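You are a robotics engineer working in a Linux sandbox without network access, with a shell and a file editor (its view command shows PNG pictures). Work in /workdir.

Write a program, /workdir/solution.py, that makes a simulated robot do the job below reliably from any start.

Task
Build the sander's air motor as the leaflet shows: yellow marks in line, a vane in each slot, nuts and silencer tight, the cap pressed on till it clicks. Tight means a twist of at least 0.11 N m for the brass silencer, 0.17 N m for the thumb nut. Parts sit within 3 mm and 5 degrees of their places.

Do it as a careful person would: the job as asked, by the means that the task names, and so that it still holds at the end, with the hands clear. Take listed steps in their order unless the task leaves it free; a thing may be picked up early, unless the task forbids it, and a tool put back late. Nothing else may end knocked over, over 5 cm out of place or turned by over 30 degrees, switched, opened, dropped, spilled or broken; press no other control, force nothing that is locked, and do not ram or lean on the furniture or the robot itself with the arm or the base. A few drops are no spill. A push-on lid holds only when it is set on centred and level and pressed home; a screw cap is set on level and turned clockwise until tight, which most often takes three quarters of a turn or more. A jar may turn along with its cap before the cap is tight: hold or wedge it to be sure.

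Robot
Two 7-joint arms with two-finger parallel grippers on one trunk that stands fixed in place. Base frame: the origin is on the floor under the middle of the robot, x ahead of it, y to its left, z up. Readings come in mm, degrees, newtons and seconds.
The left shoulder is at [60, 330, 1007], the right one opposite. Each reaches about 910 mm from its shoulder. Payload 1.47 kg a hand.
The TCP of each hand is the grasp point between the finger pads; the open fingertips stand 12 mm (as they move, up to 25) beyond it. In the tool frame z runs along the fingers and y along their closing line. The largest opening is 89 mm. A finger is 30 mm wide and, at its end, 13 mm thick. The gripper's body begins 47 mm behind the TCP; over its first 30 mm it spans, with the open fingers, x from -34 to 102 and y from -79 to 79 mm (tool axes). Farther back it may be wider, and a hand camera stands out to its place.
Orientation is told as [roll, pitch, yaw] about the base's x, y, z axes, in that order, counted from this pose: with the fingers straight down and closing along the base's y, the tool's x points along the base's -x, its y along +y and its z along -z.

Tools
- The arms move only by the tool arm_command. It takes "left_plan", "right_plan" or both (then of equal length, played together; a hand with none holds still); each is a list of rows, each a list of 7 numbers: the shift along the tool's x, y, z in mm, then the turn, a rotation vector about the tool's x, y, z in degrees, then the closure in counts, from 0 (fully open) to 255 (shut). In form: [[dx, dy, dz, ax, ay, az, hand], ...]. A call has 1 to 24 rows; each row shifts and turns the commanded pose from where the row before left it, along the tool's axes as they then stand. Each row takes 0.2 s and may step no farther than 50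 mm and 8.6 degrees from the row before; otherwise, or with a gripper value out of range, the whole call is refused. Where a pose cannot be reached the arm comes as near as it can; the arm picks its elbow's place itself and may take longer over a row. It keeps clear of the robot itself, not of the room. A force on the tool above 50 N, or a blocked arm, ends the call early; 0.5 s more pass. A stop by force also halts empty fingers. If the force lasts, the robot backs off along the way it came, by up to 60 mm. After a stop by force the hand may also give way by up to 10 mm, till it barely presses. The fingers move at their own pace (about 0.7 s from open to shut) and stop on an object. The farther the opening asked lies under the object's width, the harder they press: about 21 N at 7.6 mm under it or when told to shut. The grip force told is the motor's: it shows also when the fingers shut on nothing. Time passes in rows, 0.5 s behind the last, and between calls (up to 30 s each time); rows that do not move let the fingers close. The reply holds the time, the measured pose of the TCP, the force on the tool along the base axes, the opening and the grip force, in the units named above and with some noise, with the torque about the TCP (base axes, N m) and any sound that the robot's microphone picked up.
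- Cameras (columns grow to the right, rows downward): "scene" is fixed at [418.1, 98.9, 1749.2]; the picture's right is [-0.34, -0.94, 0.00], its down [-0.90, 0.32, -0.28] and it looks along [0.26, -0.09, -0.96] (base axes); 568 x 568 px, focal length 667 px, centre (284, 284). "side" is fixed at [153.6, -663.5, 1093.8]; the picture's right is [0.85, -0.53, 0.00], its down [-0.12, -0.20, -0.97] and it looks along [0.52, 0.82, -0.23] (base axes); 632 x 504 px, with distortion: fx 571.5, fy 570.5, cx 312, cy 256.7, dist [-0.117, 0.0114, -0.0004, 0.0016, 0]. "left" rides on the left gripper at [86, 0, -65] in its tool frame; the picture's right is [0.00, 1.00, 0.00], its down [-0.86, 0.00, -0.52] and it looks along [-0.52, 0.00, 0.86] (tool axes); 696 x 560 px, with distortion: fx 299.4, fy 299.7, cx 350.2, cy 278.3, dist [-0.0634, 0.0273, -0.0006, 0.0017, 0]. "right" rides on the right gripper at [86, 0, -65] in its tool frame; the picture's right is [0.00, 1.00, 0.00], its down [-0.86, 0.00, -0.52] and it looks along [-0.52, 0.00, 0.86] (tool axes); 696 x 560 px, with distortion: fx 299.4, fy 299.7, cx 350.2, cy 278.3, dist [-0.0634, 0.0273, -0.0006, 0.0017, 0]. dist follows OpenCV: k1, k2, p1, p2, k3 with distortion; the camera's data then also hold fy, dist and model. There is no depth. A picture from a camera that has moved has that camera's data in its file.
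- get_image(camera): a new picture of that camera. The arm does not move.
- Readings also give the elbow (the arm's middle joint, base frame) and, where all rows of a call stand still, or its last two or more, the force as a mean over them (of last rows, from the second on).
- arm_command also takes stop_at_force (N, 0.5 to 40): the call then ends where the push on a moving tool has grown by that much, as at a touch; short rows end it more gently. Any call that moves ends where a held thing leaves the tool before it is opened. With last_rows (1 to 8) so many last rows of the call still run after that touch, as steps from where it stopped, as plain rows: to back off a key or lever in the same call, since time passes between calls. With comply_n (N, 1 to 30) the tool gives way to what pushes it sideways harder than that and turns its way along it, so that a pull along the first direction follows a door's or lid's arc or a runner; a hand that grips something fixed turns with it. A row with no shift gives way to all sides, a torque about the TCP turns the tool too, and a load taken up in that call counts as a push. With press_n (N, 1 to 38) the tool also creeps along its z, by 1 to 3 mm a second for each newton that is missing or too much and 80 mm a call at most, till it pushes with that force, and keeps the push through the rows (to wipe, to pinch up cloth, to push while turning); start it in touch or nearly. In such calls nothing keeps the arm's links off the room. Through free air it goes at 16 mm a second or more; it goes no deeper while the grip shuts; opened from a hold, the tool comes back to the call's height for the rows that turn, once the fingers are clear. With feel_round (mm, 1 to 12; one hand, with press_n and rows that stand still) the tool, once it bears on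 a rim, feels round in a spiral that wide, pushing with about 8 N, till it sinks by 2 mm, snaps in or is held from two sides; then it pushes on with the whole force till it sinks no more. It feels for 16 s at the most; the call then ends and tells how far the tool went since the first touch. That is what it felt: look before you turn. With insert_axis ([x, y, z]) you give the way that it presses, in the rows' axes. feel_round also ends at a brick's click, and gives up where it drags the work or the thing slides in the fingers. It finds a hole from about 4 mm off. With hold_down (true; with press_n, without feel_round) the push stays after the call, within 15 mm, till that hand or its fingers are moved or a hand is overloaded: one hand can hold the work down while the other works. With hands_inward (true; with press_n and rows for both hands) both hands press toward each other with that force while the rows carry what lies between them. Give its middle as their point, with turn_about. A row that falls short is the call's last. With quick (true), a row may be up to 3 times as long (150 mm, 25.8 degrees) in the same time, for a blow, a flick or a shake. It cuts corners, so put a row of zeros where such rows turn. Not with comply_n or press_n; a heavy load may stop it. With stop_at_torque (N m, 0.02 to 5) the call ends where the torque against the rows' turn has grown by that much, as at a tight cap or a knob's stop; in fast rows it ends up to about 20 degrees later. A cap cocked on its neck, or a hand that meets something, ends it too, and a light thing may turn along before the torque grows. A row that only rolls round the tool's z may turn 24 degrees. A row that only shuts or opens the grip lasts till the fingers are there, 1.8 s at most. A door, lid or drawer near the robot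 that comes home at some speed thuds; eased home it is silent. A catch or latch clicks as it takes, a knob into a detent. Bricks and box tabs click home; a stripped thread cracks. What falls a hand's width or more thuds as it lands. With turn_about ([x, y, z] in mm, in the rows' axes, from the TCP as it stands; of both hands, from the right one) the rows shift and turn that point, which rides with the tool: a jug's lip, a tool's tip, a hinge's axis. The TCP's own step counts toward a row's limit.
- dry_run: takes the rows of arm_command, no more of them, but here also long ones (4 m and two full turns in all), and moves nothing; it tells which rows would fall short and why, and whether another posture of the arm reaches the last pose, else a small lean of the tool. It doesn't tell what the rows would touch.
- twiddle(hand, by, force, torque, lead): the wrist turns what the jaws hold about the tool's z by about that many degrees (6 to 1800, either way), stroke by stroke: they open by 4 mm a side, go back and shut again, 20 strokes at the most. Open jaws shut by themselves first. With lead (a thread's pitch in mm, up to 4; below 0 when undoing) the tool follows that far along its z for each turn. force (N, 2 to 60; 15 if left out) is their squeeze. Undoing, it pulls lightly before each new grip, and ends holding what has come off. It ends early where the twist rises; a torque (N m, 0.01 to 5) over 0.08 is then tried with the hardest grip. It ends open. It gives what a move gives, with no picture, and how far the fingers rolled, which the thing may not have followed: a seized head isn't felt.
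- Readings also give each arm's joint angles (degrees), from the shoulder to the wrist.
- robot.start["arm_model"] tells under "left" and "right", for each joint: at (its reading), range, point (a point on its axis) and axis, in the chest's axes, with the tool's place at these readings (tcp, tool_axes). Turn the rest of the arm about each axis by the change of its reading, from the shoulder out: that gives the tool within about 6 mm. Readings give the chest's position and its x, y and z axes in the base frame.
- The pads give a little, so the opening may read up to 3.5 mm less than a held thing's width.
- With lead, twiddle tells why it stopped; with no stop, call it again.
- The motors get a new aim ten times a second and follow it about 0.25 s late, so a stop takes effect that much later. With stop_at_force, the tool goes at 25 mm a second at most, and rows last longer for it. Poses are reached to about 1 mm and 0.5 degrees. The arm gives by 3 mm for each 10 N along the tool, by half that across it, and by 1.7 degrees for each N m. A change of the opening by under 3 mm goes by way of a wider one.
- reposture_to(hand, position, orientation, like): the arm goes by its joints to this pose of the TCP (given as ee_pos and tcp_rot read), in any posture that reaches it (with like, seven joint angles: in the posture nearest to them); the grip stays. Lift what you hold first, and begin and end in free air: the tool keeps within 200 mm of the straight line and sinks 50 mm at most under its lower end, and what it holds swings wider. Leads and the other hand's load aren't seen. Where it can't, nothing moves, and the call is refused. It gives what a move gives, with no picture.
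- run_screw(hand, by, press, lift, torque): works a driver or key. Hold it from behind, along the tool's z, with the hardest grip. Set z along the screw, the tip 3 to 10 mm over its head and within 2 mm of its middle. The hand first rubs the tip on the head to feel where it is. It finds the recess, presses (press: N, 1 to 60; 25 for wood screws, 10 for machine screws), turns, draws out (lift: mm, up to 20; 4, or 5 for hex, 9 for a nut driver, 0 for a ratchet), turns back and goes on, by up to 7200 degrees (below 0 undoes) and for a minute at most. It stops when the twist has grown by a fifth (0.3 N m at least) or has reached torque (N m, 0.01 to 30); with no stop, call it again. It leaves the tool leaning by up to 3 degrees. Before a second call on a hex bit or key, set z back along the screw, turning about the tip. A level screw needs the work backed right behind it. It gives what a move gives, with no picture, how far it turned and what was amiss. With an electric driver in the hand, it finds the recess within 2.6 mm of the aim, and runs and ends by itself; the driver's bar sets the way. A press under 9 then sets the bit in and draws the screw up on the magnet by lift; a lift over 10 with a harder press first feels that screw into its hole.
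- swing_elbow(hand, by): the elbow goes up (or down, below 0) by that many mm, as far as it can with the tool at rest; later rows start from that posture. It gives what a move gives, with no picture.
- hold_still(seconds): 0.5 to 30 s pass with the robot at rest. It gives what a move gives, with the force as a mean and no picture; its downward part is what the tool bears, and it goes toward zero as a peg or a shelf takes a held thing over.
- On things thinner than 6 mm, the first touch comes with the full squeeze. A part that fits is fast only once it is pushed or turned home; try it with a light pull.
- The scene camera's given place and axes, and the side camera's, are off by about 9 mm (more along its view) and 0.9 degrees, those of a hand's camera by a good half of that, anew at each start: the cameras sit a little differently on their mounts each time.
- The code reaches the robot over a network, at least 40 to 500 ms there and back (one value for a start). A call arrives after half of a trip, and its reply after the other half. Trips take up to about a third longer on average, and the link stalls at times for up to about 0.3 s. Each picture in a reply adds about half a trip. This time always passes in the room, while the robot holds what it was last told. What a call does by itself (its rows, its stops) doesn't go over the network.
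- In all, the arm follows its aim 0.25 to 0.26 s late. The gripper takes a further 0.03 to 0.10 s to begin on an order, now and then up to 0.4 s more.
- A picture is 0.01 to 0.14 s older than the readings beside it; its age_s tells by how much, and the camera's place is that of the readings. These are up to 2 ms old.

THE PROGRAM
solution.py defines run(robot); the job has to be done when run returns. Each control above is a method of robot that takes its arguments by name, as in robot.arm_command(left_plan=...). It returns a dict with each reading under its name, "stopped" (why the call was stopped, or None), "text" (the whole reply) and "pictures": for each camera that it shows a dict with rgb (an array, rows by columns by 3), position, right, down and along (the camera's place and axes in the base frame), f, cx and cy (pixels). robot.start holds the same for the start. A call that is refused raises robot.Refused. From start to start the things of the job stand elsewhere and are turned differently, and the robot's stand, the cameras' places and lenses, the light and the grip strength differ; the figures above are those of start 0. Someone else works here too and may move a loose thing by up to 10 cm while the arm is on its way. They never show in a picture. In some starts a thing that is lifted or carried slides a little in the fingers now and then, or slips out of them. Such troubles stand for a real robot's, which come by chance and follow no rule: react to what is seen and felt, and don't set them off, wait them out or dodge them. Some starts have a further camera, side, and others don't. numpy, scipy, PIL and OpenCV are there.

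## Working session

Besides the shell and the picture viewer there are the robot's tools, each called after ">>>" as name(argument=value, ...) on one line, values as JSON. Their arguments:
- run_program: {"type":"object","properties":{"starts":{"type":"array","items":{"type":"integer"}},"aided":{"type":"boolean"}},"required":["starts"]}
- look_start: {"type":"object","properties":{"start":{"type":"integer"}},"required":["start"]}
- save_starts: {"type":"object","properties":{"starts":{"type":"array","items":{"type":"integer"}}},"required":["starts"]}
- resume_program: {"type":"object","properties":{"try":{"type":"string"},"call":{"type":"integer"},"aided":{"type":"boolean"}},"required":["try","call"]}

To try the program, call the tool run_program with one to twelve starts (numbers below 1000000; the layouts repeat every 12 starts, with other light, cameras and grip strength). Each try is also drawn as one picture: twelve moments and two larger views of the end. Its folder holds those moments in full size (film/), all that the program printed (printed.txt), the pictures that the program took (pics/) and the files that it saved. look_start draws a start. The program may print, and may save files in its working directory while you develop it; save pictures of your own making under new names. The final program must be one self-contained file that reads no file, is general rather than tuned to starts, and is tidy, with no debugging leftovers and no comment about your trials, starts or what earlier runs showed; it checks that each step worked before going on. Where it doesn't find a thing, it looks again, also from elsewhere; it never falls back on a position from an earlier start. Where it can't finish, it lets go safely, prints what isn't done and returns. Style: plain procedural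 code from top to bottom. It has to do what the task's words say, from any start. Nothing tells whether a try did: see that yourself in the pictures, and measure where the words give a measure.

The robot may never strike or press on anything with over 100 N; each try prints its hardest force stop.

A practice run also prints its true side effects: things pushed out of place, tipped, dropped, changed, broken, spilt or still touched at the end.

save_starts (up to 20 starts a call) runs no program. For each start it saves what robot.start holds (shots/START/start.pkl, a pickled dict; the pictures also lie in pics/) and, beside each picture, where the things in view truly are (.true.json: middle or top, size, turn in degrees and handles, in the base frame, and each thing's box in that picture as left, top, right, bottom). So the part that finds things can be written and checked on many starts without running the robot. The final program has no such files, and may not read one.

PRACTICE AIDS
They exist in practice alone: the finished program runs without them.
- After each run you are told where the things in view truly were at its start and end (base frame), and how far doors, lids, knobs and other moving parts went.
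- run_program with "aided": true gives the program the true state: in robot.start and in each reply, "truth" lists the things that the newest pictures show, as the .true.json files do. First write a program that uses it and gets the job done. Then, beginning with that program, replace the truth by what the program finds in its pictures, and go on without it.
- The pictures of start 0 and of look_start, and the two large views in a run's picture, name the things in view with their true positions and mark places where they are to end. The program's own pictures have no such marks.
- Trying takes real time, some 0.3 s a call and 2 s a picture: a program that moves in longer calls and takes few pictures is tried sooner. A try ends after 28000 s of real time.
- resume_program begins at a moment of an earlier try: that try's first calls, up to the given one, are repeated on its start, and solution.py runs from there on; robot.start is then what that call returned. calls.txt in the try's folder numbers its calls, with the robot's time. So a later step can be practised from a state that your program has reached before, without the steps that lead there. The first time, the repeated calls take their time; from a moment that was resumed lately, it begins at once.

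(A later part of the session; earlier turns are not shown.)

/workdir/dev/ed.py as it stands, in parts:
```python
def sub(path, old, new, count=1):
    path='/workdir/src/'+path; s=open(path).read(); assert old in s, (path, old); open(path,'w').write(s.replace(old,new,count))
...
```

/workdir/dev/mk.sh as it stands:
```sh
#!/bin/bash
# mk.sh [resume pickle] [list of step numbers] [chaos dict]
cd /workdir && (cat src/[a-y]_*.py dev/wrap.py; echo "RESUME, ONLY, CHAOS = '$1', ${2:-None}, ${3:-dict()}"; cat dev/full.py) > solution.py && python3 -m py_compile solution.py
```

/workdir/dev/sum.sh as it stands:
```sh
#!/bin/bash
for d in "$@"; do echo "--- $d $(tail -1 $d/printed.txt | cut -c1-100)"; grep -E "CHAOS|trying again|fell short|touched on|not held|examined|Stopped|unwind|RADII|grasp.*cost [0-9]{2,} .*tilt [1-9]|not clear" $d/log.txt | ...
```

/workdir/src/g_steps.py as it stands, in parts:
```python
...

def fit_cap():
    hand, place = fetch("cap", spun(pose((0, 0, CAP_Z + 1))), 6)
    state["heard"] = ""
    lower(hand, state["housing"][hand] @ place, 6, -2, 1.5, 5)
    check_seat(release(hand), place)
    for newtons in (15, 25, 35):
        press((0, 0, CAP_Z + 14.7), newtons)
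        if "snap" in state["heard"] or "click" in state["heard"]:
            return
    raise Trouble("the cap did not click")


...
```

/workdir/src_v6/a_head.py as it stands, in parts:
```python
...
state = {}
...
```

```bash
cd /workdir; cp -r src src_v7; python3 - <<'E'
import sys; sys.path.insert(0,'dev')
from ed import *
sub('g_steps.py','''        if "snap" in state["heard"] or "click" in state["heard"]:
            return
''','''        if max(state["heard"].rfind(sound) for sound in ("snap", "click")) > state["heard"].rfind("pop"):
            return
''')
sub('g_steps.py','''def fit_cap():
''','''def fit_cap():
    """The cap is on when it has clicked and has not popped off since."""
''')
E
grep -n "snap" runs/031_*/trace.txt | cut -c1-120
dev/mk.sh "" None "dict(by={0:'rotor nut',1:'bearing cap',2:'rotor vane',3:'silencer bearing',4:'rotor cap',5:'nut plate',6:'rotor silencer',7:'vane cylinder',8:'bearing nut',9:'rotor cap',10:'cylinder silencer',11:'rotor plate'},seed=3)"
```

```text
runs/031_start112/trace.txt:217:290 673.0 arm_com r 1  [680.1, 59.9, 846.5] [0.2, 10.0, -119.8] F [0.0, 0.0, 0.3] T [0.0
runs/031_start113/trace.txt:298:397 894.0 arm_com l 10 {'press_n': 15} [680.4, 58.4, 858.7] [-0.1, 0.0, 75.2] F [-6.3, 2
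runs/031_start114/trace.txt:427:585 1532.4 arm_com l 10 {'stop_at_force': 4} [680.0, 59.5, 860.2] [-0.1, 0.2, 74.9] F [-
runs/031_start115/trace.txt:245:329 793.6 arm_com l 10 {'press_n': 15} [680.9, 58.4, 858.8] [-0.4, 0.0, 75.3] F [-8.4, 4
runs/031_start116/trace.txt:275:350 727.1 arm_com r 1  [680.4, 61.4, 849.0] [-0.1, 15.2, -104.9] F [0.7, -0.6, -0.3] T [
runs/031_start118/trace.txt:227:301 704.8 arm_com l 10 {'stop_at_force': 4} [680.2, 59.4, 860.1] [-0.1, 0.1, 75.2] F [-0
runs/031_start119/trace.txt:242:327 721.0 arm_com r 1  [679.7, 60.1, 846.9] [0.3, 9.8, -120.1] F [-0.4, -0.4, 0.3] T [-0
runs/031_start120/trace.txt:250:332 687.2 arm_com r 1  [680.0, 58.1, 845.7] [0.0, 10.3, -119.6] F [-0.1, -0.7, 0.8] T [-
runs/031_start121/trace.txt:217:291 732.2 arm_com l 10 {'press_n': 15} [680.9, 60.3, 858.8] [-0.2, 0.0, 75.4] F [-4.4, 3
runs/031_start121/trace.txt:270:348 867.5 arm_com l 1  [678.9, 59.8, 849.5] [-0.3, -0.3, 89.9] F [-0.3, 0.4, -0.6] T [0.
runs/031_start122/trace.txt:222:296 762.7 arm_com l 10 {'press_n': 15} [679.7, 59.9, 859.0] [-0.2, 0.0, 75.1] F [-6.6, 3
runs/031_start123/trace.txt:226:304 657.3 arm_com l 10 {'press_n': 15} [681.0, 59.6, 858.8] [-0.2, -0.1, 74.9] F [-5.0, 
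runs/031_start123/trace.txt:277:359 777.5 arm_com l 1  [680.2, 59.9, 848.9] [0.0, 0.0, 89.7] F [0.0, 1.0, -0.3] T [0.01,
```

>>> run_program(starts=[0,1,2,3,4,5,6,7,8,9,10,11], aided=true)

```text
start 0: the program ran to its end; ended at 1341 s after 416 calls; force stops 0; side effects: none; picture: runs/032_start0/film.png
truly, at the start (base frame, mm): ball bearing middle [556.0, 184.0, 745.0], turned -111.0 degrees; ball bearing middle [570.0, 269.0, 745.0], turned -127.0 degrees; slotted rotor middle [847.0, 190.0, 784.0], turned -95.0 degrees; motor cylinder middle [684.0, 273.0, 756.0], turned -123.0 degrees; rotor vane middle [545.0, -54.0, 764.0], turned 12.0 degrees; rotor vane middle [553.0, -91.0, 764.0], turned 12.0 degrees; rotor vane middle [561.0, -128.0, 764.0], turned 12.0 degrees; rotor vane middle [569.0, -165.0, 764.0], turned 12.0 degrees; rotor vane middle [577.0, -203.0, 764.0], turned 12.0 degrees; end plate middle [675.0, -140.0, 748.0], turned -101.0 degrees; thumb nut middle [824.0, -53.0, 749.0], turned -101.0 degrees; thumb nut middle [780.0, -192.0, 749.0], turned -123.0 degrees; dust cap middle [724.0, -268.0, 747.0], turned -59.0 degrees; brass silencer middle [842.0, 131.0, 786.0], turned -95.0 degrees; vane block middle [561.0, -128.0, 750.0], turned -78.0 degrees
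truly, at the end (base frame, mm): ball bearing middle [680.0, 59.0, 820.0], turned -113.0 degrees; ball bearing middle [680.0, 59.0, 773.0], turned -135.0 degrees; slotted rotor middle [680.0, 59.0, 790.0], turned 97.0 degrees; motor cylinder middle [680.0, 60.0, 794.0], turned -90.0 degrees; rotor vane middle [665.0, 62.0, 794.0], turned -9.0 degrees; rotor vane middle [678.0, 74.0, 794.0], turned -80.0 degrees; rotor vane middle [673.0, 46.0, 794.0], turned 62.0 degrees; rotor vane middle [691.0, 48.0, 794.0], turned 137.0 degrees; rotor vane middle [694.0, 66.0, 794.0], turned -151.0 degrees; end plate middle [680.0, 60.0, 818.0], turned -90.0 degrees; thumb nut middle [680.0, 105.0, 829.0], turned -118.0 degrees; thumb nut middle [680.0, 15.0, 829.0], turned -111.0 degrees; dust cap middle [680.0, 60.0, 827.0], turned -42.0 degrees; brass silencer middle [680.0, -34.0, 792.0], turned 111.0 degrees
ALL DONE

start 1: the program ran to its end; ended at 1513 s after 583 calls; force stops 0; side effects: none; picture: runs/032_start1/film.png
truly, at the start (base frame, mm): ball bearing middle [539.0, 158.0, 745.0], turned -111.0 degrees; ball bearing middle [537.0, 259.0, 745.0], turned -116.0 degrees; slotted rotor middle [798.0, 223.0, 784.0], turned -60.0 degrees; motor cylinder middle [677.0, 251.0, 756.0], turned -123.0 degrees; rotor vane middle [524.0, -108.0, 764.0], turned 2.0 degrees; rotor vane middle [526.0, -146.0, 764.0], turned 2.0 degrees; rotor vane middle [527.0, -184.0, 764.0], turned 2.0 degrees; rotor vane middle [529.0, -222.0, 764.0], turned 2.0 degrees; rotor vane middle [531.0, -260.0, 764.0], turned 2.0 degrees; end plate middle [643.0, -183.0, 748.0], turned -57.0 degrees; thumb nut middle [724.0, -88.0, 749.0], turned -92.0 degrees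; thumb nut middle [805.0, -168.0, 749.0], turned -62.0 degrees; dust cap middle [701.0, -293.0, 747.0], turned -73.0 degrees; brass silencer middle [828.0, 171.0, 786.0], turned -60.0 degrees; vane block middle [527.0, -184.0, 750.0], turned -88.0 degrees
truly, at the end (base frame, mm): ball bearing middle [680.0, 59.0, 820.0], turned -113.0 degrees; ball bearing middle [680.0, 60.0, 773.0], turned -136.0 degrees; slotted rotor middle [680.0, 59.0, 790.0], turned 90.0 degrees; motor cylinder middle [680.0, 60.0, 794.0], turned -90.0 degrees; rotor vane middle [680.0, 74.0, 794.0], turned -87.0 degrees; rotor vane middle [666.0, 64.0, 794.0], turned -15.0 degrees; rotor vane middle [671.0, 47.0, 794.0], turned 56.0 degrees; rotor vane middle [694.0, 64.0, 794.0], turned -159.0 degrees; rotor vane middle [689.0, 46.0, 794.0], turned 129.0 degrees; end plate middle [680.0, 60.0, 818.0], turned -90.0 degrees; thumb nut middle [680.0, 105.0, 829.0], turned 97.0 degrees; thumb nut middle [680.0, 15.0, 829.0], turned -71.0 degrees; dust cap middle [680.0, 60.0, 827.0], turned 38.0 degrees; brass silencer middle [680.0, -34.0, 792.0], turned 79.0 degrees; vane block middle [527.0, -183.0, 750.0], turned -88.0 degrees
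ALL DONE

start 2: the program ran to its end; ended at 1029 s after 448 calls; force stops 0; side effects: none; picture: runs/032_start2/film.png
truly, at the start (base frame, mm): ball bearing middle [536.0, 222.0, 745.0], turned -104.0 degrees; ball bearing middle [625.0, 284.0, 745.0], turned -77.0 degrees; slotted rotor middle [782.0, 190.0, 784.0], turned -84.0 degrees; motor cylinder middle [738.0, 313.0, 756.0], turned -123.0 degrees; rotor vane middle [594.0, -159.0, 764.0], turned 1.0 degrees; rotor vane middle [595.0, -197.0, 764.0], turned 1.0 degrees; rotor vane middle [596.0, -235.0, 764.0], turned 1.0 degrees; rotor vane middle [597.0, -273.0, 764.0], turned 1.0 degrees; rotor vane middle [597.0, -311.0, 764.0], turned 1.0 degrees; end plate middle [700.0, -142.0, 748.0], turned -84.0 degrees; thumb nut middle [803.0, -11.0, 749.0], turned -67.0 degrees; thumb nut middle [746.0, -236.0, 749.0], turned -69.0 degrees; dust cap middle [702.0, -315.0, 747.0], turned -82.0 degrees; brass silencer middle [788.0, 130.0, 786.0], turned -84.0 degrees; rotor block middle [785.0, 164.0, 756.0], turned -84.0 degrees
truly, at the end (base frame, mm): ball bearing middle [680.0, 59.0, 820.0], turned -113.0 degrees; ball bearing middle [680.0, 59.0, 773.0], turned -90.0 degrees; slotted rotor middle [679.0, 59.0, 790.0], turned 28.0 degrees; motor cylinder middle [680.0, 60.0, 794.0], turned -90.0 degrees; rotor vane middle [693.0, 66.0, 794.0], turned -149.0 degrees; rotor vane middle [677.0, 74.0, 794.0], turned -78.0 degrees; rotor vane middle [665.0, 61.0, 794.0], turned -8.0 degrees; rotor vane middle [673.0, 46.0, 794.0], turned 64.0 degrees; rotor vane middle [691.0, 49.0, 794.0], turned 140.0 degrees; end plate middle [680.0, 59.0, 818.0], turned -90.0 degrees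; thumb nut middle [680.0, 105.0, 829.0], turned -77.0 degrees; thumb nut middle [680.0, 15.0, 829.0], turned -81.0 degrees; dust cap middle [680.0, 60.0, 829.0], turned -52.0 degrees; brass silencer middle [680.0, -34.0, 792.0], turned 55.0 degrees; vane block middle [596.0, -233.0, 750.0], turned -89.0 degrees
ALL DONE

start 3: the program ran to its end; ended at 971 s after 422 calls; force stops 0; side effects: none; picture: runs/032_start3/film.png
truly, at the start (base frame, mm): ball bearing middle [612.0, 144.0, 745.0], turned -84.0 degrees; ball bearing middle [578.0, 236.0, 745.0], turned -97.0 degrees; slotted rotor middle [776.0, 294.0, 784.0], turned -58.0 degrees; motor cylinder middle [676.0, 310.0, 756.0], turned -83.0 degrees; rotor vane middle [553.0, -65.0, 764.0], turned 10.0 degrees; rotor vane middle [560.0, -102.0, 764.0], turned 10.0 degrees; rotor vane middle [566.0, -140.0, 764.0], turned 10.0 degrees; rotor vane middle [572.0, -177.0, 764.0], turned 10.0 degrees; rotor vane middle [578.0, -215.0, 764.0], turned 10.0 degrees; end plate middle [708.0, -167.0, 748.0], turned -75.0 degrees; thumb nut middle [786.0, -31.0, 749.0], turned -109.0 degrees; thumb nut middle [788.0, -205.0, 749.0], turned -82.0 degrees; dust cap middle [610.0, -297.0, 747.0], turned -94.0 degrees; brass silencer middle [807.0, 243.0, 786.0], turned -58.0 degrees; vane block middle [566.0, -140.0, 750.0], turned -80.0 degrees
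truly, at the end (base frame, mm): ball bearing middle [680.0, 59.0, 820.0], turned -113.0 degrees; ball bearing middle [680.0, 59.0, 773.0], turned 157.0 degrees; slotted rotor middle [680.0, 59.0, 790.0], turned 91.0 degrees; motor cylinder middle [680.0, 60.0, 794.0], turned -90.0 degrees; rotor vane middle [679.0, 74.0, 794.0], turned -87.0 degrees; rotor vane middle [671.0, 47.0, 794.0], turned 57.0 degrees; rotor vane middle [694.0, 64.0, 794.0], turned -159.0 degrees; rotor vane middle [666.0, 63.0, 794.0], turned -15.0 degrees; rotor vane middle [689.0, 47.0, 794.0], turned 129.0 degrees; end plate middle [680.0, 59.0, 818.0], turned -90.0 degrees; thumb nut middle [680.0, 105.0, 829.0], turned -123.0 degrees; thumb nut middle [680.0, 15.0, 829.0], turned -94.0 degrees; dust cap middle [680.0, 59.0, 827.0], turned -64.0 degrees; brass silencer middle [966.0, 318.0, 751.0], turned -35.0 degrees; vane block middle [566.0, -137.0, 750.0], turned -81.0 degrees
FAILED silencer Mishap('the silencer could not be gripped')

start 4: the program ran to its end; ended at 1059 s after 469 calls; force stops 0; side effects: none; picture: runs/032_start4/film.png
truly, at the start (base frame, mm): ball bearing middle [613.0, 201.0, 745.0], turned -82.0 degrees; ball bearing middle [693.0, 171.0, 745.0], turned -106.0 degrees; slotted rotor middle [859.0, 167.0, 784.0], turned -105.0 degrees; motor cylinder middle [677.0, 313.0, 756.0], turned -92.0 degrees; rotor vane middle [521.0, -145.0, 764.0], turned 3.0 degrees; rotor vane middle [523.0, -183.0, 764.0], turned 3.0 degrees; rotor vane middle [525.0, -221.0, 764.0], turned 3.0 degrees; rotor vane middle [527.0, -259.0, 764.0], turned 3.0 degrees; rotor vane middle [529.0, -297.0, 764.0], turned 3.0 degrees; end plate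 middle [609.0, -205.0, 748.0], turned -98.0 degrees; thumb nut middle [716.0, -176.0, 749.0], turned -61.0 degrees; thumb nut middle [769.0, -138.0, 749.0], turned -88.0 degrees; dust cap middle [710.0, -299.0, 747.0], turned -107.0 degrees; brass silencer middle [843.0, 109.0, 786.0], turned -105.0 degrees; vane block middle [525.0, -221.0, 750.0], turned -87.0 degrees
truly, at the end (base frame, mm): ball bearing middle [680.0, 59.0, 773.0], turned -90.0 degrees; ball bearing middle [680.0, 59.0, 820.0], turned -117.0 degrees; slotted rotor middle [680.0, 59.0, 790.0], turned 27.0 degrees; motor cylinder middle [680.0, 60.0, 794.0], turned -90.0 degrees; rotor vane middle [693.0, 67.0, 794.0], turned -152.0 degrees; rotor vane middle [677.0, 74.0, 794.0], turned -78.0 degrees; rotor vane middle [665.0, 61.0, 794.0], turned -6.0 degrees; rotor vane middle [673.0, 46.0, 794.0], turned 63.0 degrees; rotor vane middle [691.0, 48.0, 794.0], turned 135.0 degrees; end plate middle [680.0, 59.0, 818.0], turned -90.0 degrees; thumb nut middle [680.0, 15.0, 829.0], turned -73.0 degrees; thumb nut middle [680.0, 105.0, 829.0], turned -85.0 degrees; dust cap middle [680.0, 59.0, 827.0], turned 115.0 degrees; brass silencer middle [680.0, -34.0, 792.0], turned 103.0 degrees; vane block middle [525.0, -218.0, 750.0], turned -87.0 degrees
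ALL DONE

start 5: the program ran to its end; ended at 791 s after 366 calls; force stops 0; side effects: none; picture: runs/032_start5/film.png
truly, at the start (base frame, mm): ball bearing middle [529.0, 196.0, 745.0], turned -103.0 degrees; ball bearing middle [627.0, 330.0, 745.0], turned -53.0 degrees; slotted rotor middle [845.0, 211.0, 784.0], turned -129.0 degrees; motor cylinder middle [680.0, 226.0, 756.0], turned -107.0 degrees; rotor vane middle [535.0, -179.0, 764.0], turned 19.0 degrees; rotor vane middle [548.0, -215.0, 764.0], turned 19.0 degrees; rotor vane middle [560.0, -251.0, 764.0], turned 19.0 degrees; rotor vane middle [572.0, -287.0, 764.0], turned 19.0 degrees; rotor vane middle [584.0, -323.0, 764.0], turned 19.0 degrees; end plate middle [581.0, -64.0, 748.0], turned -57.0 degrees; thumb nut middle [814.0, -70.0, 749.0], turned -85.0 degrees; thumb nut middle [804.0, -198.0, 749.0], turned -56.0 degrees; dust cap middle [740.0, -322.0, 747.0], turned -86.0 degrees; brass silencer middle [808.0, 164.0, 786.0], turned -129.0 degrees; vane block middle [560.0, -251.0, 750.0], turned -71.0 degrees
truly, at the end (base frame, mm): ball bearing middle [680.0, 60.0, 820.0], turned -104.0 degrees; ball bearing middle [680.0, 60.0, 773.0], turned -91.0 degrees; slotted rotor middle [680.0, 59.0, 790.0], turned 178.0 degrees; motor cylinder middle [680.0, 60.0, 794.0], turned -90.0 degrees; rotor vane middle [665.0, 60.0, 794.0], turned 0.0 degrees; rotor vane middle [692.0, 50.0, 794.0], turned 145.0 degrees; rotor vane middle [674.0, 45.0, 794.0], turned 70.0 degrees; rotor vane middle [676.0, 74.0, 794.0], turned 109.0 degrees; rotor vane middle [693.0, 68.0, 794.0], turned -144.0 degrees; end plate middle [680.0, 60.0, 818.0], turned -90.0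 degrees; thumb nut middle [814.0, -70.0, 749.0], turned -85.0 degrees; thumb nut middle [792.0, -571.0, 747.0], turned -103.0 degrees; dust cap middle [740.0, -322.0, 747.0], turned -86.0 degrees; brass silencer middle [808.0, 164.0, 786.0], turned -128.0 degrees; vane block middle [559.0, -250.0, 750.0], turned -72.0 degrees
FAILED nut 1 Trouble('the nut is nowhere to be seen')

start 6: the program ran to its end; ended at 1075 s after 453 calls; force stops 0; side effects: none; picture: runs/032_start6/film.png
truly, at the start (base frame, mm): ball bearing middle [529.0, 166.0, 745.0], turned -87.0 degrees; ball bearing middle [535.0, 289.0, 745.0], turned -53.0 degrees; slotted rotor middle [797.0, 161.0, 784.0], turned -73.0 degrees; motor cylinder middle [696.0, 217.0, 756.0], turned -106.0 degrees; rotor vane middle [574.0, -12.0, 764.0], turned -14.0 degrees; rotor vane middle [565.0, -49.0, 764.0], turned -14.0 degrees; rotor vane middle [556.0, -86.0, 764.0], turned -14.0 degrees; rotor vane middle [547.0, -123.0, 764.0], turned -14.0 degrees; rotor vane middle [537.0, -160.0, 764.0], turned -14.0 degrees; end plate middle [665.0, -147.0, 748.0], turned -94.0 degrees; thumb nut middle [791.0, -136.0, 749.0], turned -63.0 degrees; thumb nut middle [885.0, -112.0, 749.0], turned -92.0 degrees; dust cap middle [719.0, -280.0, 747.0], turned -73.0 degrees; brass silencer middle [814.0, 104.0, 786.0], turned -73.0 degrees; vane block middle [556.0, -86.0, 750.0], turned -104.0 degrees
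truly, at the end (base frame, mm): ball bearing middle [679.0, 60.0, 820.0], turned -89.0 degrees; ball bearing middle [680.0, 60.0, 773.0], turned -68.0 degrees; slotted rotor middle [679.0, 59.0, 790.0], turned 26.0 degrees; motor cylinder middle [680.0, 60.0, 794.0], turned -90.0 degrees; rotor vane middle [665.0, 62.0, 794.0], turned -8.0 degrees; rotor vane middle [677.0, 74.0, 794.0], turned -79.0 degrees; rotor vane middle [673.0, 46.0, 794.0], turned 64.0 degrees; rotor vane middle [691.0, 48.0, 794.0], turned 135.0 degrees; rotor vane middle [694.0, 67.0, 794.0], turned -151.0 degrees; end plate middle [680.0, 60.0, 818.0], turned -90.0 degrees; thumb nut middle [680.0, 15.0, 829.0], turned -72.0 degrees; thumb nut middle [680.0, 105.0, 829.0], turned -72.0 degrees; dust cap middle [680.0, 60.0, 827.0], turned -63.0 degrees; brass silencer middle [680.0, -34.0, 792.0], turned 41.0 degrees
ALL DONE

start 7: the program ran to its end; ended at 931 s after 414 calls; force stops 0; side effects: none; picture: runs/032_start7/film.png
truly, at the start (base frame, mm): ball bearing middle [708.0, 193.0, 745.0], turned -81.0 degrees; ball bearing middle [599.0, 299.0, 745.0], turned -96.0 degrees; slotted rotor middle [847.0, 149.0, 784.0], turned -97.0 degrees; motor cylinder middle [758.0, 304.0, 756.0], turned -118.0 degrees; rotor vane middle [602.0, -84.0, 764.0], turned 1.0 degrees; rotor vane middle [603.0, -122.0, 764.0], turned 1.0 degrees; rotor vane middle [604.0, -160.0, 764.0], turned 1.0 degrees; rotor vane middle [605.0, -198.0, 764.0], turned 1.0 degrees; rotor vane middle [605.0, -236.0, 764.0], turned 1.0 degrees; end plate middle [713.0, -130.0, 748.0], turned -74.0 degrees; thumb nut middle [846.0, -133.0, 749.0], turned -80.0 degrees; thumb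 nut middle [895.0, -128.0, 749.0], turned -85.0 degrees; dust cap middle [718.0, -245.0, 747.0], turned -97.0 degrees; brass silencer middle [840.0, 89.0, 786.0], turned -97.0 degrees; vane block middle [604.0, -160.0, 750.0], turned -89.0 degrees
truly, at the end (base frame, mm): ball bearing middle [680.0, 60.0, 820.0], turned -97.0 degrees; ball bearing middle [680.0, 60.0, 773.0], turned -113.0 degrees; slotted rotor middle [680.0, 60.0, 790.0], turned 169.0 degrees; motor cylinder middle [680.0, 60.0, 794.0], turned -90.0 degrees; rotor vane middle [672.0, 46.0, 794.0], turned 63.0 degrees; rotor vane middle [693.0, 66.0, 794.0], turned -153.0 degrees; rotor vane middle [690.0, 49.0, 794.0], turned 134.0 degrees; rotor vane middle [678.0, 75.0, 794.0], turned -82.0 degrees; rotor vane middle [666.0, 62.0, 794.0], turned -10.0 degrees; end plate middle [680.0, 60.0, 818.0], turned -90.0 degrees; thumb nut middle [680.0, 15.0, 829.0], turned -91.0 degrees; thumb nut middle [680.0, 105.0, 829.0], turned -69.0 degrees; dust cap middle [680.0, 60.0, 827.0], turned -83.0 degrees; brass silencer middle [680.0, -34.0, 792.0], turned 125.0 degrees
ALL DONE

start 8: the program ran to its end; ended at 1086 s after 415 calls; force stops 0; side effects: none; picture: runs/032_start8/film.png
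truly, at the start (base frame, mm): ball bearing middle [565.0, 102.0, 745.0], turned -98.0 degrees; ball bearing middle [556.0, 227.0, 745.0], turned -70.0 degrees; slotted rotor middle [853.0, 235.0, 784.0], turned -89.0 degrees; motor cylinder middle [706.0, 202.0, 756.0], turned -67.0 degrees; rotor vane middle [594.0, -127.0, 764.0], turned 1.0 degrees; rotor vane middle [595.0, -165.0, 764.0], turned 1.0 degrees; rotor vane middle [596.0, -203.0, 764.0], turned 1.0 degrees; rotor vane middle [597.0, -241.0, 764.0], turned 1.0 degrees; rotor vane middle [597.0, -279.0, 764.0], turned 1.0 degrees; end plate middle [822.0, -40.0, 748.0], turned -120.0 degrees; thumb nut middle [707.0, -89.0, 749.0], turned -75.0 degrees; thumb nut middle [702.0, -216.0, 749.0], turned -71.0 degrees; dust cap middle [688.0, -323.0, 747.0], turned -103.0 degrees; brass silencer middle [854.0, 175.0, 786.0], turned -89.0 degrees; vane block middle [596.0, -203.0, 750.0], turned -89.0 degrees
truly, at the end (base frame, mm): ball bearing middle [680.0, 60.0, 773.0], turned -114.0 degrees; ball bearing middle [680.0, 60.0, 820.0], turned -86.0 degrees; slotted rotor middle [680.0, 59.0, 790.0], turned 24.0 degrees; motor cylinder middle [680.0, 60.0, 794.0], turned -90.0 degrees; rotor vane middle [678.0, 75.0, 794.0], turned -81.0 degrees; rotor vane middle [666.0, 62.0, 794.0], turned -10.0 degrees; rotor vane middle [672.0, 46.0, 794.0], turned 60.0 degrees; rotor vane middle [690.0, 48.0, 794.0], turned 135.0 degrees; rotor vane middle [694.0, 66.0, 794.0], turned -152.0 degrees; end plate middle [680.0, 60.0, 818.0], turned -90.0 degrees; thumb nut middle [680.0, 105.0, 829.0], turned -104.0 degrees; thumb nut middle [680.0, 15.0, 829.0], turned 122.0 degrees; dust cap middle [680.0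, 60.0, 827.0], turned -66.0 degrees; brass silencer middle [680.0, -34.0, 792.0], turned 120.0 degrees; vane block middle [595.0, -204.0, 750.0], turned -89.0 degrees
ALL DONE

start 9: the program ran to its end; ended at 1005 s after 432 calls; force stops 0; side effects: none; picture: runs/032_start9/film.png
truly, at the start (base frame, mm): ball bearing middle [573.0, 177.0, 745.0], turned -91.0 degrees; ball bearing middle [619.0, 304.0, 745.0], turned -119.0 degrees; slotted rotor middle [871.0, 172.0, 784.0], turned -114.0 degrees; motor cylinder middle [739.0, 236.0, 756.0], turned -83.0 degrees; rotor vane middle [563.0, -117.0, 764.0], turned -4.0 degrees; rotor vane middle [560.0, -155.0, 764.0], turned -4.0 degrees; rotor vane middle [557.0, -193.0, 764.0], turned -4.0 degrees; rotor vane middle [554.0, -231.0, 764.0], turned -4.0 degrees; rotor vane middle [551.0, -269.0, 764.0], turned -4.0 degrees; end plate middle [722.0, -195.0, 748.0], turned -93.0 degrees; thumb nut middle [766.0, -5.0, 749.0], turned -94.0 degrees; thumb nut middle [770.0, -100.0, 749.0], turned -65.0 degrees; dust cap middle [745.0, -318.0, 747.0], turned -59.0 degrees; brass silencer middle [846.0, 117.0, 786.0], turned -114.0 degrees; vane block middle [557.0, -193.0, 750.0], turned -94.0 degrees
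truly, at the end (base frame, mm): ball bearing middle [573.0, 177.0, 745.0], turned -91.0 degrees; ball bearing middle [679.0, 60.0, 773.0], turned -135.0 degrees; slotted rotor middle [679.0, 60.0, 790.0], turned 166.0 degrees; motor cylinder middle [680.0, 60.0, 794.0], turned -90.0 degrees; rotor vane middle [666.0, 63.0, 794.0], turned -11.0 degrees; rotor vane middle [671.0, 47.0, 794.0], turned 61.0 degrees; rotor vane middle [690.0, 48.0, 794.0], turned 134.0 degrees; rotor vane middle [694.0, 66.0, 794.0], turned -158.0 degrees; rotor vane middle [678.0, 75.0, 794.0], turned -82.0 degrees; end plate middle [680.0, 60.0, 818.0], turned 90.0 degrees; thumb nut middle [765.0, -5.0, 749.0], turned -92.0 degrees; thumb nut middle [770.0, -100.0, 749.0], turned -65.0 degrees; dust cap middle [745.0, -318.0, 747.0], turned -59.0 degrees; brass silencer middle [846.0, 118.0, 786.0], turned -112.0 degrees; vane block middle [557.0, -193.0, 750.0], turned -94.0 degrees
FAILED end plate Trouble('the plate is nowhere to be seen')

start 10: the program ran to its end; ended at 1113 s after 470 calls; force stops 0; side effects: none; picture: runs/032_start10/film.png
truly, at the start (base frame, mm): ball bearing middle [609.0, 208.0, 745.0], turned -99.0 degrees; ball bearing middle [578.0, 327.0, 745.0], turned -100.0 degrees; slotted rotor middle [779.0, 264.0, 784.0], turned -95.0 degrees; motor cylinder middle [651.0, 315.0, 756.0], turned -83.0 degrees; rotor vane middle [576.0, -114.0, 764.0], turned -14.0 degrees; rotor vane middle [566.0, -151.0, 764.0], turned -14.0 degrees; rotor vane middle [557.0, -188.0, 764.0], turned -14.0 degrees; rotor vane middle [547.0, -225.0, 764.0], turned -14.0 degrees; rotor vane middle [538.0, -262.0, 764.0], turned -14.0 degrees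; end plate middle [679.0, -150.0, 748.0], turned -99.0 degrees; thumb nut middle [816.0, -76.0, 749.0], turned -121.0 degrees; thumb nut middle [761.0, -184.0, 749.0], turned -88.0 degrees; dust cap middle [725.0, -329.0, 747.0], turned -83.0 degrees; brass silencer middle [773.0, 204.0, 786.0], turned -95.0 degrees; vane block middle [557.0, -188.0, 750.0], turned -104.0 degrees
truly, at the end (base frame, mm): ball bearing middle [680.0, 60.0, 773.0], turned -113.0 degrees; ball bearing middle [680.0, 60.0, 820.0], turned -133.0 degrees; slotted rotor middle [680.0, 59.0, 790.0], turned 94.0 degrees; motor cylinder middle [680.0, 60.0, 794.0], turned -90.0 degrees; rotor vane middle [694.0, 65.0, 794.0], turned -155.0 degrees; rotor vane middle [679.0, 75.0, 794.0], turned -84.0 degrees; rotor vane middle [666.0, 63.0, 794.0], turned -10.0 degrees; rotor vane middle [672.0, 46.0, 794.0], turned 60.0 degrees; rotor vane middle [690.0, 48.0, 794.0], turned 131.0 degrees; end plate middle [680.0, 60.0, 818.0], turned -90.0 degrees; thumb nut middle [680.0, 105.0, 829.0], turned -118.0 degrees; thumb nut middle [680.0, 15.0, 829.0], turned -103.0 degrees; dust cap middle [681.0, 60.0, 829.0], turned -53.0 degrees; brass silencer middle [680.0, -34.0, 792.0], turned -6.0 degrees; vane block middle [556.0, -191.0, 750.0], turned -104.0 degrees
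ALL DONE

start 11: the program ran to its end; ended at 1169 s after 492 calls; force stops 0; side effects: none; picture: runs/032_start11/film.png
truly, at the start (base frame, mm): ball bearing middle [585.0, 155.0, 745.0], turned -72.0 degrees; ball bearing middle [609.0, 322.0, 745.0], turned -74.0 degrees; slotted rotor middle [828.0, 207.0, 784.0], turned -124.0 degrees; motor cylinder middle [670.0, 205.0, 756.0], turned -68.0 degrees; rotor vane middle [582.0, -132.0, 764.0], turned 8.0 degrees; rotor vane middle [587.0, -169.0, 764.0], turned 8.0 degrees; rotor vane middle [593.0, -207.0, 764.0], turned 8.0 degrees; rotor vane middle [598.0, -245.0, 764.0], turned 8.0 degrees; rotor vane middle [604.0, -282.0, 764.0], turned 8.0 degrees; end plate middle [687.0, -155.0, 748.0], turned -95.0 degrees; thumb nut middle [791.0, -114.0, 749.0], turned -122.0 degrees; thumb nut middle [779.0, -239.0, 749.0], turned -54.0 degrees; dust cap middle [708.0, -289.0, 747.0], turned -113.0 degrees; brass silencer middle [794.0, 157.0, 786.0], turned -124.0 degrees; vane block middle [593.0, -207.0, 750.0], turned -82.0 degrees
truly, at the end (base frame, mm): ball bearing middle [680.0, 60.0, 773.0], turned -69.0 degrees; ball bearing middle [680.0, 59.0, 820.0], turned -109.0 degrees; slotted rotor middle [680.0, 60.0, 790.0], turned -115.0 degrees; motor cylinder middle [680.0, 60.0, 794.0], turned -90.0 degrees; rotor vane middle [666.0, 61.0, 794.0], turned -4.0 degrees; rotor vane middle [673.0, 46.0, 794.0], turned 68.0 degrees; rotor vane middle [691.0, 49.0, 794.0], turned 137.0 degrees; rotor vane middle [676.0, 74.0, 794.0], turned 104.0 degrees; rotor vane middle [693.0, 67.0, 794.0], turned -148.0 degrees; end plate middle [680.0, 60.0, 818.0], turned -90.0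 degrees; thumb nut middle [680.0, 105.0, 829.0], turned -135.0 degrees; thumb nut middle [680.0, 15.0, 829.0], turned -55.0 degrees; dust cap middle [680.0, 59.0, 829.0], turned -113.0 degrees; brass silencer middle [680.0, -34.0, 792.0], turned 31.0 degrees; vane block middle [593.0, -207.0, 750.0], turned -82.0 degrees
ALL DONE
```

```bash
cd /workdir; dev/sum.sh runs/032_start{0,1,2,4,6,7,8,10,11} | grep -v RADII | cut -c1-110; sed -n '/== end plate/,$p' runs/032_start9/log.txt | grep -v "^    plate" | cut -c1-170 | head -40
```

```text
--- runs/032_start0 ALL DONE
 CHAOS drop rotor [843. 191. 900.]
rotor: the rotor slipped in the fingers
rotor: the rotor could not be gripped
 examined rotor tilt 90 middle [873.86 303.27 759.84
 grasp rotor left w 31.3 cost 225 lean 25 droop 0.67 roll 157 -> lean 25 droop 0.09 roll 180 tilt 90 at [617. 
 examined rotor tilt 90 middle [619.85 379.63 759.83
 CHAOS drop nut 1 [ 779. -192. 893.]
nut 1: the nut slipped in the fingers
 examined nut 1 tilt 90 middle [ 775.89 -262.7 752.11
 fell short 0 None [ 4.94 -0.03 -1.6 
--- runs/032_start1 ALL DONE
 CHAOS drop bearing 1 [536. 258. 872.]
lower bearing: the bearing slipped in the fingers
 examined bearing 1 tilt 0 middle [536.61 224.08 744.99
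cylinder: the cylinder slipped in the fingers
 examined cylinder tilt 0 middle [638.95 234.19 755.99
vane 5: the vane slipped in the fingers
end plate: the plate slipped in the fingers
 examined plate tilt 0 middle [ 646.59 -181.58 745.99
end plate: the plate slipped in the fingers
 examined plate tilt 0 middle [ 647.57 -180.32 745.99
nut 2: the nut slipped in the fingers
 examined nut 2 tilt 90 middle [703.29 -87.18 752.11
 grasp nut 2 right w 18.0 cost 200 lean 0 droop 0.86 roll 296 -> lean 0 droop 0.66 roll 180 tilt 90 at [509. -
 examined nut 2 tilt 90 middle [505.46 -16.41 752.13
 CHAOS drop cap [ 701. -291. 890.]
cap: the cap slipped in the fingers
 examined cap tilt 180 middle [ 790.66 -285.45 747.08
 grasp cap right w 44.8 cost 381 lean 10 droop 0.79 roll 330 -> lean 10 droop 0.46 roll 327 tilt 180 at [ 620.
 examined cap tilt 180 middle [ 620.29 -340.01 747.07
 grasp cap right w 44.8 cost 232 lean 30 droop 1.00 roll 178 -> lean 60 droop 0.57 roll 69 tilt 90 at [ 620. -
 examined cap tilt 90 middle [ 620.13 -342.41 762.29
 examined cap tilt 0 middle [ 624.38 -341.85 746.99
cap: the cap does not go in
 examined cap tilt 0 middle [ 624.97 -341.59 746.99
--- runs/032_start2 ALL DONE
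 CHAOS drop rotor [761. 163. 920.]
rotor: the rotor slipped in the fingers
rotor: the rotor could not be gripped
 examined rotor tilt 88 middle [804.41 193.51 791.23
 grasp rotor left w 40.0 cost 204 lean 15 droop 0.77 roll 195 -> lean 13 droop 0.64 roll 276 tilt 90 at [603. 
 examined rotor tilt 90 middle [605.48 307.55 759.77
 CHAOS drop vane 5 [ 586. -311. 907.]
vane 1: the vane slipped in the fingers
vane 1: the vane could not be gripped
 examined vane 5 tilt 91 middle [ 815.66 -335.09 742.59
vane 1: the vane slipped in the fingers
 examined vane 5 tilt 90 middle [ 760.66 -389.53 741.53
 grasp vane 5 right w 11.8 cost 57 lean 55 droop 0.47 roll 82 -> lean 35 droop 0.23 roll 84 tilt 180 at [ 530.
 examined vane 5 tilt 0 middle [ 529.5 -399.63 755.4 
--- runs/032_start4 ALL DONE
 CHAOS drop rotor [816. 145. 919.]
rotor: the rotor slipped in the fingers
rotor: the rotor could not be gripped
 examined rotor tilt 90 middle [850.16 188.66 791.91
 grasp rotor left w 40.0 cost 218 lean 30 droop 0.53 roll 193 -> lean 30 droop 0.60 roll 282 tilt 90 at [567. 
 examined rotor tilt 90 middle [575.09 214.13 759.82
 fell short 0 None [-3.51 -0.91 4.96
 CHAOS drop cap [ 706. -263. 891.]
cap: the cap slipped in the fingers
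 examined cap tilt 180 middle [ 796.96 -283.73 747.15
 grasp cap right w 44.8 cost 382 lean 10 droop 0.80 roll 208 -> lean 10 droop 0.46 roll 213 tilt 180 at [ 620.
 examined cap tilt 180 middle [ 620.39 -369.94 747.13
 grasp cap right w 44.8 cost 234 lean 30 droop -0.02 roll 329 -> lean 60 droop 0.57 roll 291 tilt 90 at [ 621.
 examined cap tilt 90 middle [ 619.56 -368.83 762.45
 examined cap tilt 0 middle [ 617.78 -370.22 747.05
 fell short 0 None [-0.67 1.95 -6.22
--- runs/032_start6 ALL DONE
 CHAOS drop rotor [768. 136. 919.]
rotor: the rotor slipped in the fingers
rotor: the rotor could not be gripped
 examined rotor tilt 90 middle [830.51 24.65 759.73
 grasp rotor right w 31.3 cost 241 lean 30 droop 0.61 roll 172 -> lean 30 droop -0.07 roll 180 tilt 90 at [ 61
 examined rotor tilt 90 middle [ 620.93 -339.41 759.72
vane 4: the vane slipped in the fingers
 CHAOS drop silencer [814. 105. 900.]
silencer: the silencer slipped in the fingers
silencer: the silencer could not be gripped
 examined silencer tilt 101 middle [731.04 -92.42 750.15
 examined silencer tilt 101 middle [ 701.25 -139.97 750.21
 grasp silencer right w 22.5 cost 216 lean 0 droop 0.85 roll 171 -> lean 0 droop 0.63 roll 91 tilt 101 at [ 60
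 examined silencer tilt 101 middle [ 605.91 -265.2 750.09
 examined silencer tilt 0 middle [ 605.97 -264.65 761.85
--- runs/032_start7 ALL DONE
 CHAOS drop cylinder [746. 270. 895.]
cylinder: the cylinder slipped in the fingers
 examined cylinder tilt 0 middle [803.1 410.8 755.9
 CHAOS drop vane 5 [ 593. -236. 886.]
vane 1: the vane slipped in the fingers
 not held 0.2
vane 1: the vane could not be gripped
vane 1: the vane could not be gripped
 examined vane 5 tilt 90 middle [ 535.98 -255.88 741.6 
 grasp vane 5 right w 11.8 cost 52 lean 55 droop 0.64 roll 296 -> lean 35 droop 0.21 roll 275 tilt 180 at [ 50
 examined vane 5 tilt 0 middle [ 501.02 -234. 755.5 
--- runs/032_start8 ALL DONE
 CHAOS drop bearing 2 [565. 102. 872.]
lower bearing: the bearing slipped in the fingers
 examined bearing 2 tilt 0 middle [659.59 230.71 744.85
 examined bearing 2 tilt 0 middle [620.65 305.42 744.85
upper bearing: the bearing slipped in the fingers
 examined bearing 1 tilt 0 middle [561.62 227.91 744.85
 CHAOS drop nut 1 [ 704. -217. 857.]
nut 1: the nut slipped in the fingers
 examined nut 1 tilt 0 middle [ 661.95 -254.94 750.85
--- runs/032_start10 ALL DONE
 CHAOS drop cylinder [652. 316. 858.]
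cylinder: the cylinder slipped in the fingers
 examined cylinder tilt 0 middle [888.44 383.42 755.9 
 fell short 0 None [ 2.36 -4.29 -2.5 
 CHAOS drop silencer [747. 136. 898.]
silencer: the silencer slipped in the fingers
silencer: the silencer could not be gripped
 examined silencer tilt 95 middle [892.16 141.18 750.59
 grasp silencer left w 22.5 cost 247 lean 40 droop 0.33 roll 190 -> lean 34 droop 0.63 roll 284 tilt 101 at [6
 examined silencer tilt 101 middle [604.72 230.34 750.24
 examined silencer tilt 101 middle [584.03 106.51 750.26
 grasp silencer left w 22.5 cost 215 lean 0 droop 0.64 roll 311 -> lean 0 droop 0.60 roll 268 tilt 101 at [553
 examined silencer tilt 101 middle [545.16 124.8 750.26
 examined silencer tilt 0 middle [543.24 139.78 761.9 
--- runs/032_start11 ALL DONE
 CHAOS drop rotor [824. 205. 918.]
rotor: the rotor slipped in the fingers
rotor: the rotor could not be gripped
 examined rotor tilt 90 middle [851.06 30.03 759.67
 grasp rotor right w 31.3 cost 259 lean 40 droop 0.42 roll 13 -> lean 40 droop 1.00 roll 180 tilt 90 at [ 502.
 touched on the way down 2.75301920451102 [1.2 0.6 2.6]
rotor: the rotor could not be gripped
 examined rotor tilt 90 middle [850.81 30.03 759.69
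 grasp rotor right w 31.3 cost 271 lean 45 droop 0.25 roll 194 -> lean 45 droop 0.99 roll 346 tilt 90 at [ 493
 examined rotor tilt 90 middle [ 500.48 -354.48 759.67
 unwind
vane 5: the vane slipped in the fingers
vane 5: the vane could not be gripped
 examined vane 4 tilt 90 middle [ 636.39 -183.08 745.74
 grasp vane 4 right w 3.6 cost 92 lean 25 droop 1.00 roll 168 -> lean 65 droop 0.10 roll 71 tilt 180 at [ 500.
 examined vane 4 tilt 0 middle [ 500.47 -264.59 755.4 
 CHAOS drop plate [ 687. -154. 853.]
end plate: the plate slipped in the fingers
 examined plate tilt 6 middle [ 678.37 -115.03 751.4 
 fell short 0 None [ 2.2 -4.62 -2.2 
== end plate
  plate seen 0.70 off 0.5 [ 721.99 -195.46  740.05] [ 0. -0. -3.]
  grasp plate right w 58.7 cost 13 lean 15 droop 0.70 roll 111 -> lean 15 droop 0.82 roll 131 tilt 0 at [681.  60. 810.]
  down [ 0.35  0.21 -1.09] [-1.3  0.2  0.4] [17.2, 51.6, -13.1, 77.1, 31.7, 50.1, -85.7]
end plate: the plate slipped in the fingers; trying again
  survey bearing 2 [573.5  177.   740.05] [0. 0. 0.]
  survey rotor block [861.38 148.88 740.05] [  0.    0.  -23.6]
  survey vane block [ 557.21 -192.75  740.05] [ 0.   0.  -4.6]
  survey nut 1 [ 770.3  -100.5   740.05] [0. 0. 0.]
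  survey nut 2 [766.25  -5.25 740.05] [0. 0. 0.]
  survey cap [ 744.5  -317.25  740.05] [0. 0. 0.]
  examined plate tilt 180 middle [787.9   59.01 748.92] [787.9   59.01 754.92] [  28.5 -177.7    0. ]
  drag plate left [-15.    25.98   0.  ] lean 24.99999999999997 -0.6710760479346618 [ 0.4 -0.1  1.4]
  dragged [-13.34  25.99  -0.67] [0.6 0.  3.9]
  survey bearing 2 [573.5  177.   740.05] [0. 0. 0.]
  survey rotor block [861.09 148.91 740.05] [  0.    0.  -23.6]
  survey vane block [ 557.21 -192.75  740.05] [ 0.   0.  -4.6]
  survey nut 1 [ 770.3  -100.5   740.05] [0. 0. 0.]
  survey nut 2 [766.25  -5.25 740.05] [0. 0. 0.]
  survey cap [ 744.5  -317.25  740.05] [0. 0. 0.]
  swing elbow [43.8, 63.6, -50.8, 58.6, 49.8, 64.2, -29.5]
  -> [32.6, 55.6, -25.1, 60.5, 24.3, 56.5, -20.5] [-0.74 -0.59  0.55]
  examined plate tilt 180 middle [774.33  84.67 748.97] [774.33  84.67 754.97] [  29.1 -177.6   -0. ]
  drag plate left [ 0. 80.  0.] lean 24.99999999999997 -0.8372138555564561 [-0.7 -0.3  0.2]
  dragged [ 1.35 79.63 -0.94] [0.2 0.3 4.9]
  survey bearing 2 [573.5  177.   740.05] [0. 0. 0.]
  survey rotor block [860.75 148.8  740.05] [  0.    0.  -23.2]
  survey vane block [ 557.21 -192.75  740.05] [ 0.   0.  -4.6]
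  survey nut 1 [ 770.3  -100.5   740.05] [0. 0. 0.]
  survey nut 2 [766.25  -5.25 740.05] [0. 0. 0.]
  survey cap [ 744.5  -317.25  740.05] [0. 0. 0.]
  examined plate tilt 180 middle [775.8  164.82 748.91] [775.8  164.82 754.91] [  28.5 -177.7   -0. ]
  grasp plate left w 58.7 cost 220 lean 55 droop 0.26 roll 91 -> lean 50 droop 0.62 roll 107 tilt 75 at [620. 344. 793.]
  swing elbow [44.3, 66.6, -59.0, 65.9, 59.8, 63.4, 85.4]
  -> [28.6, 53.7, -25.1, 68.4, 25.3, 50.9, 98.0] [-1.1  -0.22  0.77]
  down [-0.77  0.76 -2.06] [-2.2  0.9  1.2] [-17.7, 65.4, 30.1, 71.7, 42.5, 41.6, -110.3]
  set down [-0.19  1.05  0.86] [-0.3  0.7 -0.2] [21.7, 42.3, -6.8, 93.0, -44.9, 70.7, -46.7]
  TRUE 308 plate [-0.3  0.7  0.5] tool [-0.8  0.3  0.2] tilt 75 w 58.9
  survey bearing 2 [573.5  177.   740.05] [0. 0. 0.]
  survey rotor block [861.64 148.77 740.05] [  0.    0.  -23.6]
```

```bash
cd /workdir; sed -n '/== end plate/,$p' runs/032_start9/log.txt | grep -v "^    plate\|survey" | cut -c1-170 | sed -n '20,70p'
```

```text
  TRUE 308 plate [-0.3  0.7  0.5] tool [-0.8  0.3  0.2] tilt 75 w 58.9
  examined plate tilt 0 middle [620.65 329.28 746.05] [620.65 329.28 740.05] [ 0.   0.  -0.9]
  swing elbow [43.7, 40.5, -52.5, 102.7, 38.3, 56.6, 85.5]
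  -> [27.4, 31.4, -31.5, 104.1, 20.8, 50.3, 96.3] [-0.29  0.18  1.04]
  plate seen 0.69 off 0.8 [620.35 330.01 740.05] [ 0.   0.  -0.4]
  grasp plate left w 58.7 cost 3 lean 0 droop 0.64 roll 282 -> lean 0 droop 0.90 roll 305 tilt 0 at [681.  60. 810.]
  down [-0.25  0.49  0.06] [ 0.2  0.2 -0.2] [24.3, 36.8, -26.9, 105.9, 23.5, 42.9, 86.3]
end plate: the plate slipped in the fingers; trying again
  swing elbow [50.7, 60.9, -53.5, 61.6, 46.0, 76.9, 90.7]
  -> [31.3, 49.7, -13.4, 63.9, 10.8, 67.4, 105.0] [-0.13  0.67 -0.41]
  swing elbow [45.0, -39.8, -53.8, 130.3, -32.0, 77.9, -54.0]
  -> [2.8, -22.3, -22.2, 132.0, -8.9, 69.0, -74.7] [-0.11  0.6   0.09]
Traceback (most recent call last):
  File "solution.py", line 2056, in persist
    _persist(title, step, *a)
    ~~~~~~~~^^^^^^^^^^^^^^^^^
  File "solution.py", line 1969, in persist
    return step(*arguments)
  File "solution.py", line 1852, in fit_plate
    hand, place = fetch("plate", spun(pose((0, 0, PLATE_Z)), 180), 19)
                  ~~~~~^^^^^^^^^^^^^^^^^^^^^^^^^^^^^^^^^^^^^^^^^^^^^^^
  File "solution.py", line 1567, in fetch
    find(kind)
    ~~~~^^^^^^
  File "solution.py", line 1422, in find
    raise Trouble(f"the {kind} is nowhere to be seen")
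<run_path>.Trouble: the plate is nowhere to be seen

Stopped: the plate is nowhere to be seen. Not done: end plate, upper bearing, nut 1, nut 2, tightening nut 1, tightening nut 2, cap, silencer, tightening the silencer.
== clearing the hands
SAVED 99 call 432 sim 1004.6 real 1272
```

```bash
cd /workdir; awk '$1>=316 && $1<=335' runs/032_start9/trace.txt | cut -c1-230; ls runs/032_start9/pics | sed -n '/3[12][0-9]/p' | head -20
```

```text
317 704.3 arm_com l 22  [623.1, 331.9, 823.7] [-0.1, -0.1, -69.8] F [0.4, 1.4, -0.7] T [-0.01, 0.02, 0.04] w 89.0 0.1 J [44, 40, -52, 103, 38, 57, 86] 
319 709.6 swing_e l 0 {'hand': 'left', 'by': 250} [623.2, 332.0, 823.6] [0.0, -0.1, -69.8] F [-0.4, -0.7, 0.0] T [-0.02, 0.0, 0.0] w 89.0 0.0 J [27, 31, -32, 104, 21, 50, 96] 
320 710.7 arm_com l 2  [621.2, 329.5, 805.0] [-0.2, -0.1, -78.8] F [-0.1, -0.1, -0.6] T [-0.05, 0.01, 0.03] w 89.0 0.0 J [26, 33, -29, 105, 21, 48, 88] 
322 712.9 arm_com l 2  [619.9, 329.5, 788.8] [-0.1, -0.1, -78.2] F [-0.3, -0.7, -0.3] T [0.0, -0.01, -0.05] w 72.2 0.0 J [25, 34, -28, 106, 22, 46, 87] 
323 715.0 arm_com l 7 {'stop_at_force': 6} [620.1, 330.5, 764.0] [-0.1, -0.1, -78.2] F [0.2, 0.2, -0.2] T [0.03, -0.02, 0.02] w 72.2 0.0 J [24, 37, -27, 106, 24, 43, 86] 
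324 716.7 arm_com l 1  [620.1, 330.5, 764.2] [0.0, -0.1, -78.2] F [-0.1, 0.3, -0.6] T [-0.02, -0.01, -0.01] w 59.0 21.5 J [24, 37, -27, 106, 24, 43, 86] 
325 718.0 arm_com l 3  [619.6, 330.4, 794.0] [0.0, -0.1, -78.2] F [0.5, -0.3, -1.2] T [0.02, -0.01, 0.03] w 59.0 21.2 J [25, 33, -28, 106, 22, 46, 88] 
326 722.1 arm_com l 14  [680.6, 61.1, 863.4] [0.1, 0.0, -78.2] F [-0.3, 1.3, -0.5] T [0.01, -0.02, 0.02] w 0.0 17.1 J [36, 50, -22, 63, 18, 70, 117] stopped in row 14 (left hand): the held thing left the tool; the comma
327 723.1 arm_com l 1  [680.5, 61.0, 863.3] [0.0, 0.0, -78.2] F [-0.8, -0.1, 0.3] T [0.0, 0.01, -0.01] w 0.0 17.2 J [36, 50, -22, 63, 18, 70, 117] 
328 728.7 arm_com l 24  [399.3, 470.3, 997.7] [-0.1, 0.1, 120.0] F [0.3, 0.3, -0.1] T [0.01, 0.01, 0.03] w 0.0 17.1 J [22, -28, -38, 132, -17, 71, -67] 
330 735.3 arm_com l 15  [680.1, 60.1, 876.3] [-0.2, -0.1, 26.6] F [0.8, 0.8, 0.7] T [-0.01, 0.0, 0.01] w 88.8 0.1 J [33, 48, -17, 62, 14, 71, -136] 
332 740.1 arm_com l 18  [681.5, 60.7, 875.5] [-0.2, 0.2, 146.8] F [0.0, 0.1, 0.6] T [0.01, -0.03, 0.01] w 88.8 0.0 J [43, 53, -37, 61, 30, 74, -23] 
334 745.0 arm_com l 19  [681.8, 61.4, 851.1] [0.1, 0.1, -93.4] F [0.1, 0.1, 0.0] T [0.03, 0.01, -0.01] w 88.8 0.0 J [51, 61, -54, 62, 46, 77, 91] 
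311_left.json
311_left.png
318_scene.json
318_scene.png
320_left.json
320_left.png
322_left.json
322_left.png
325_left.json
325_left.png
```

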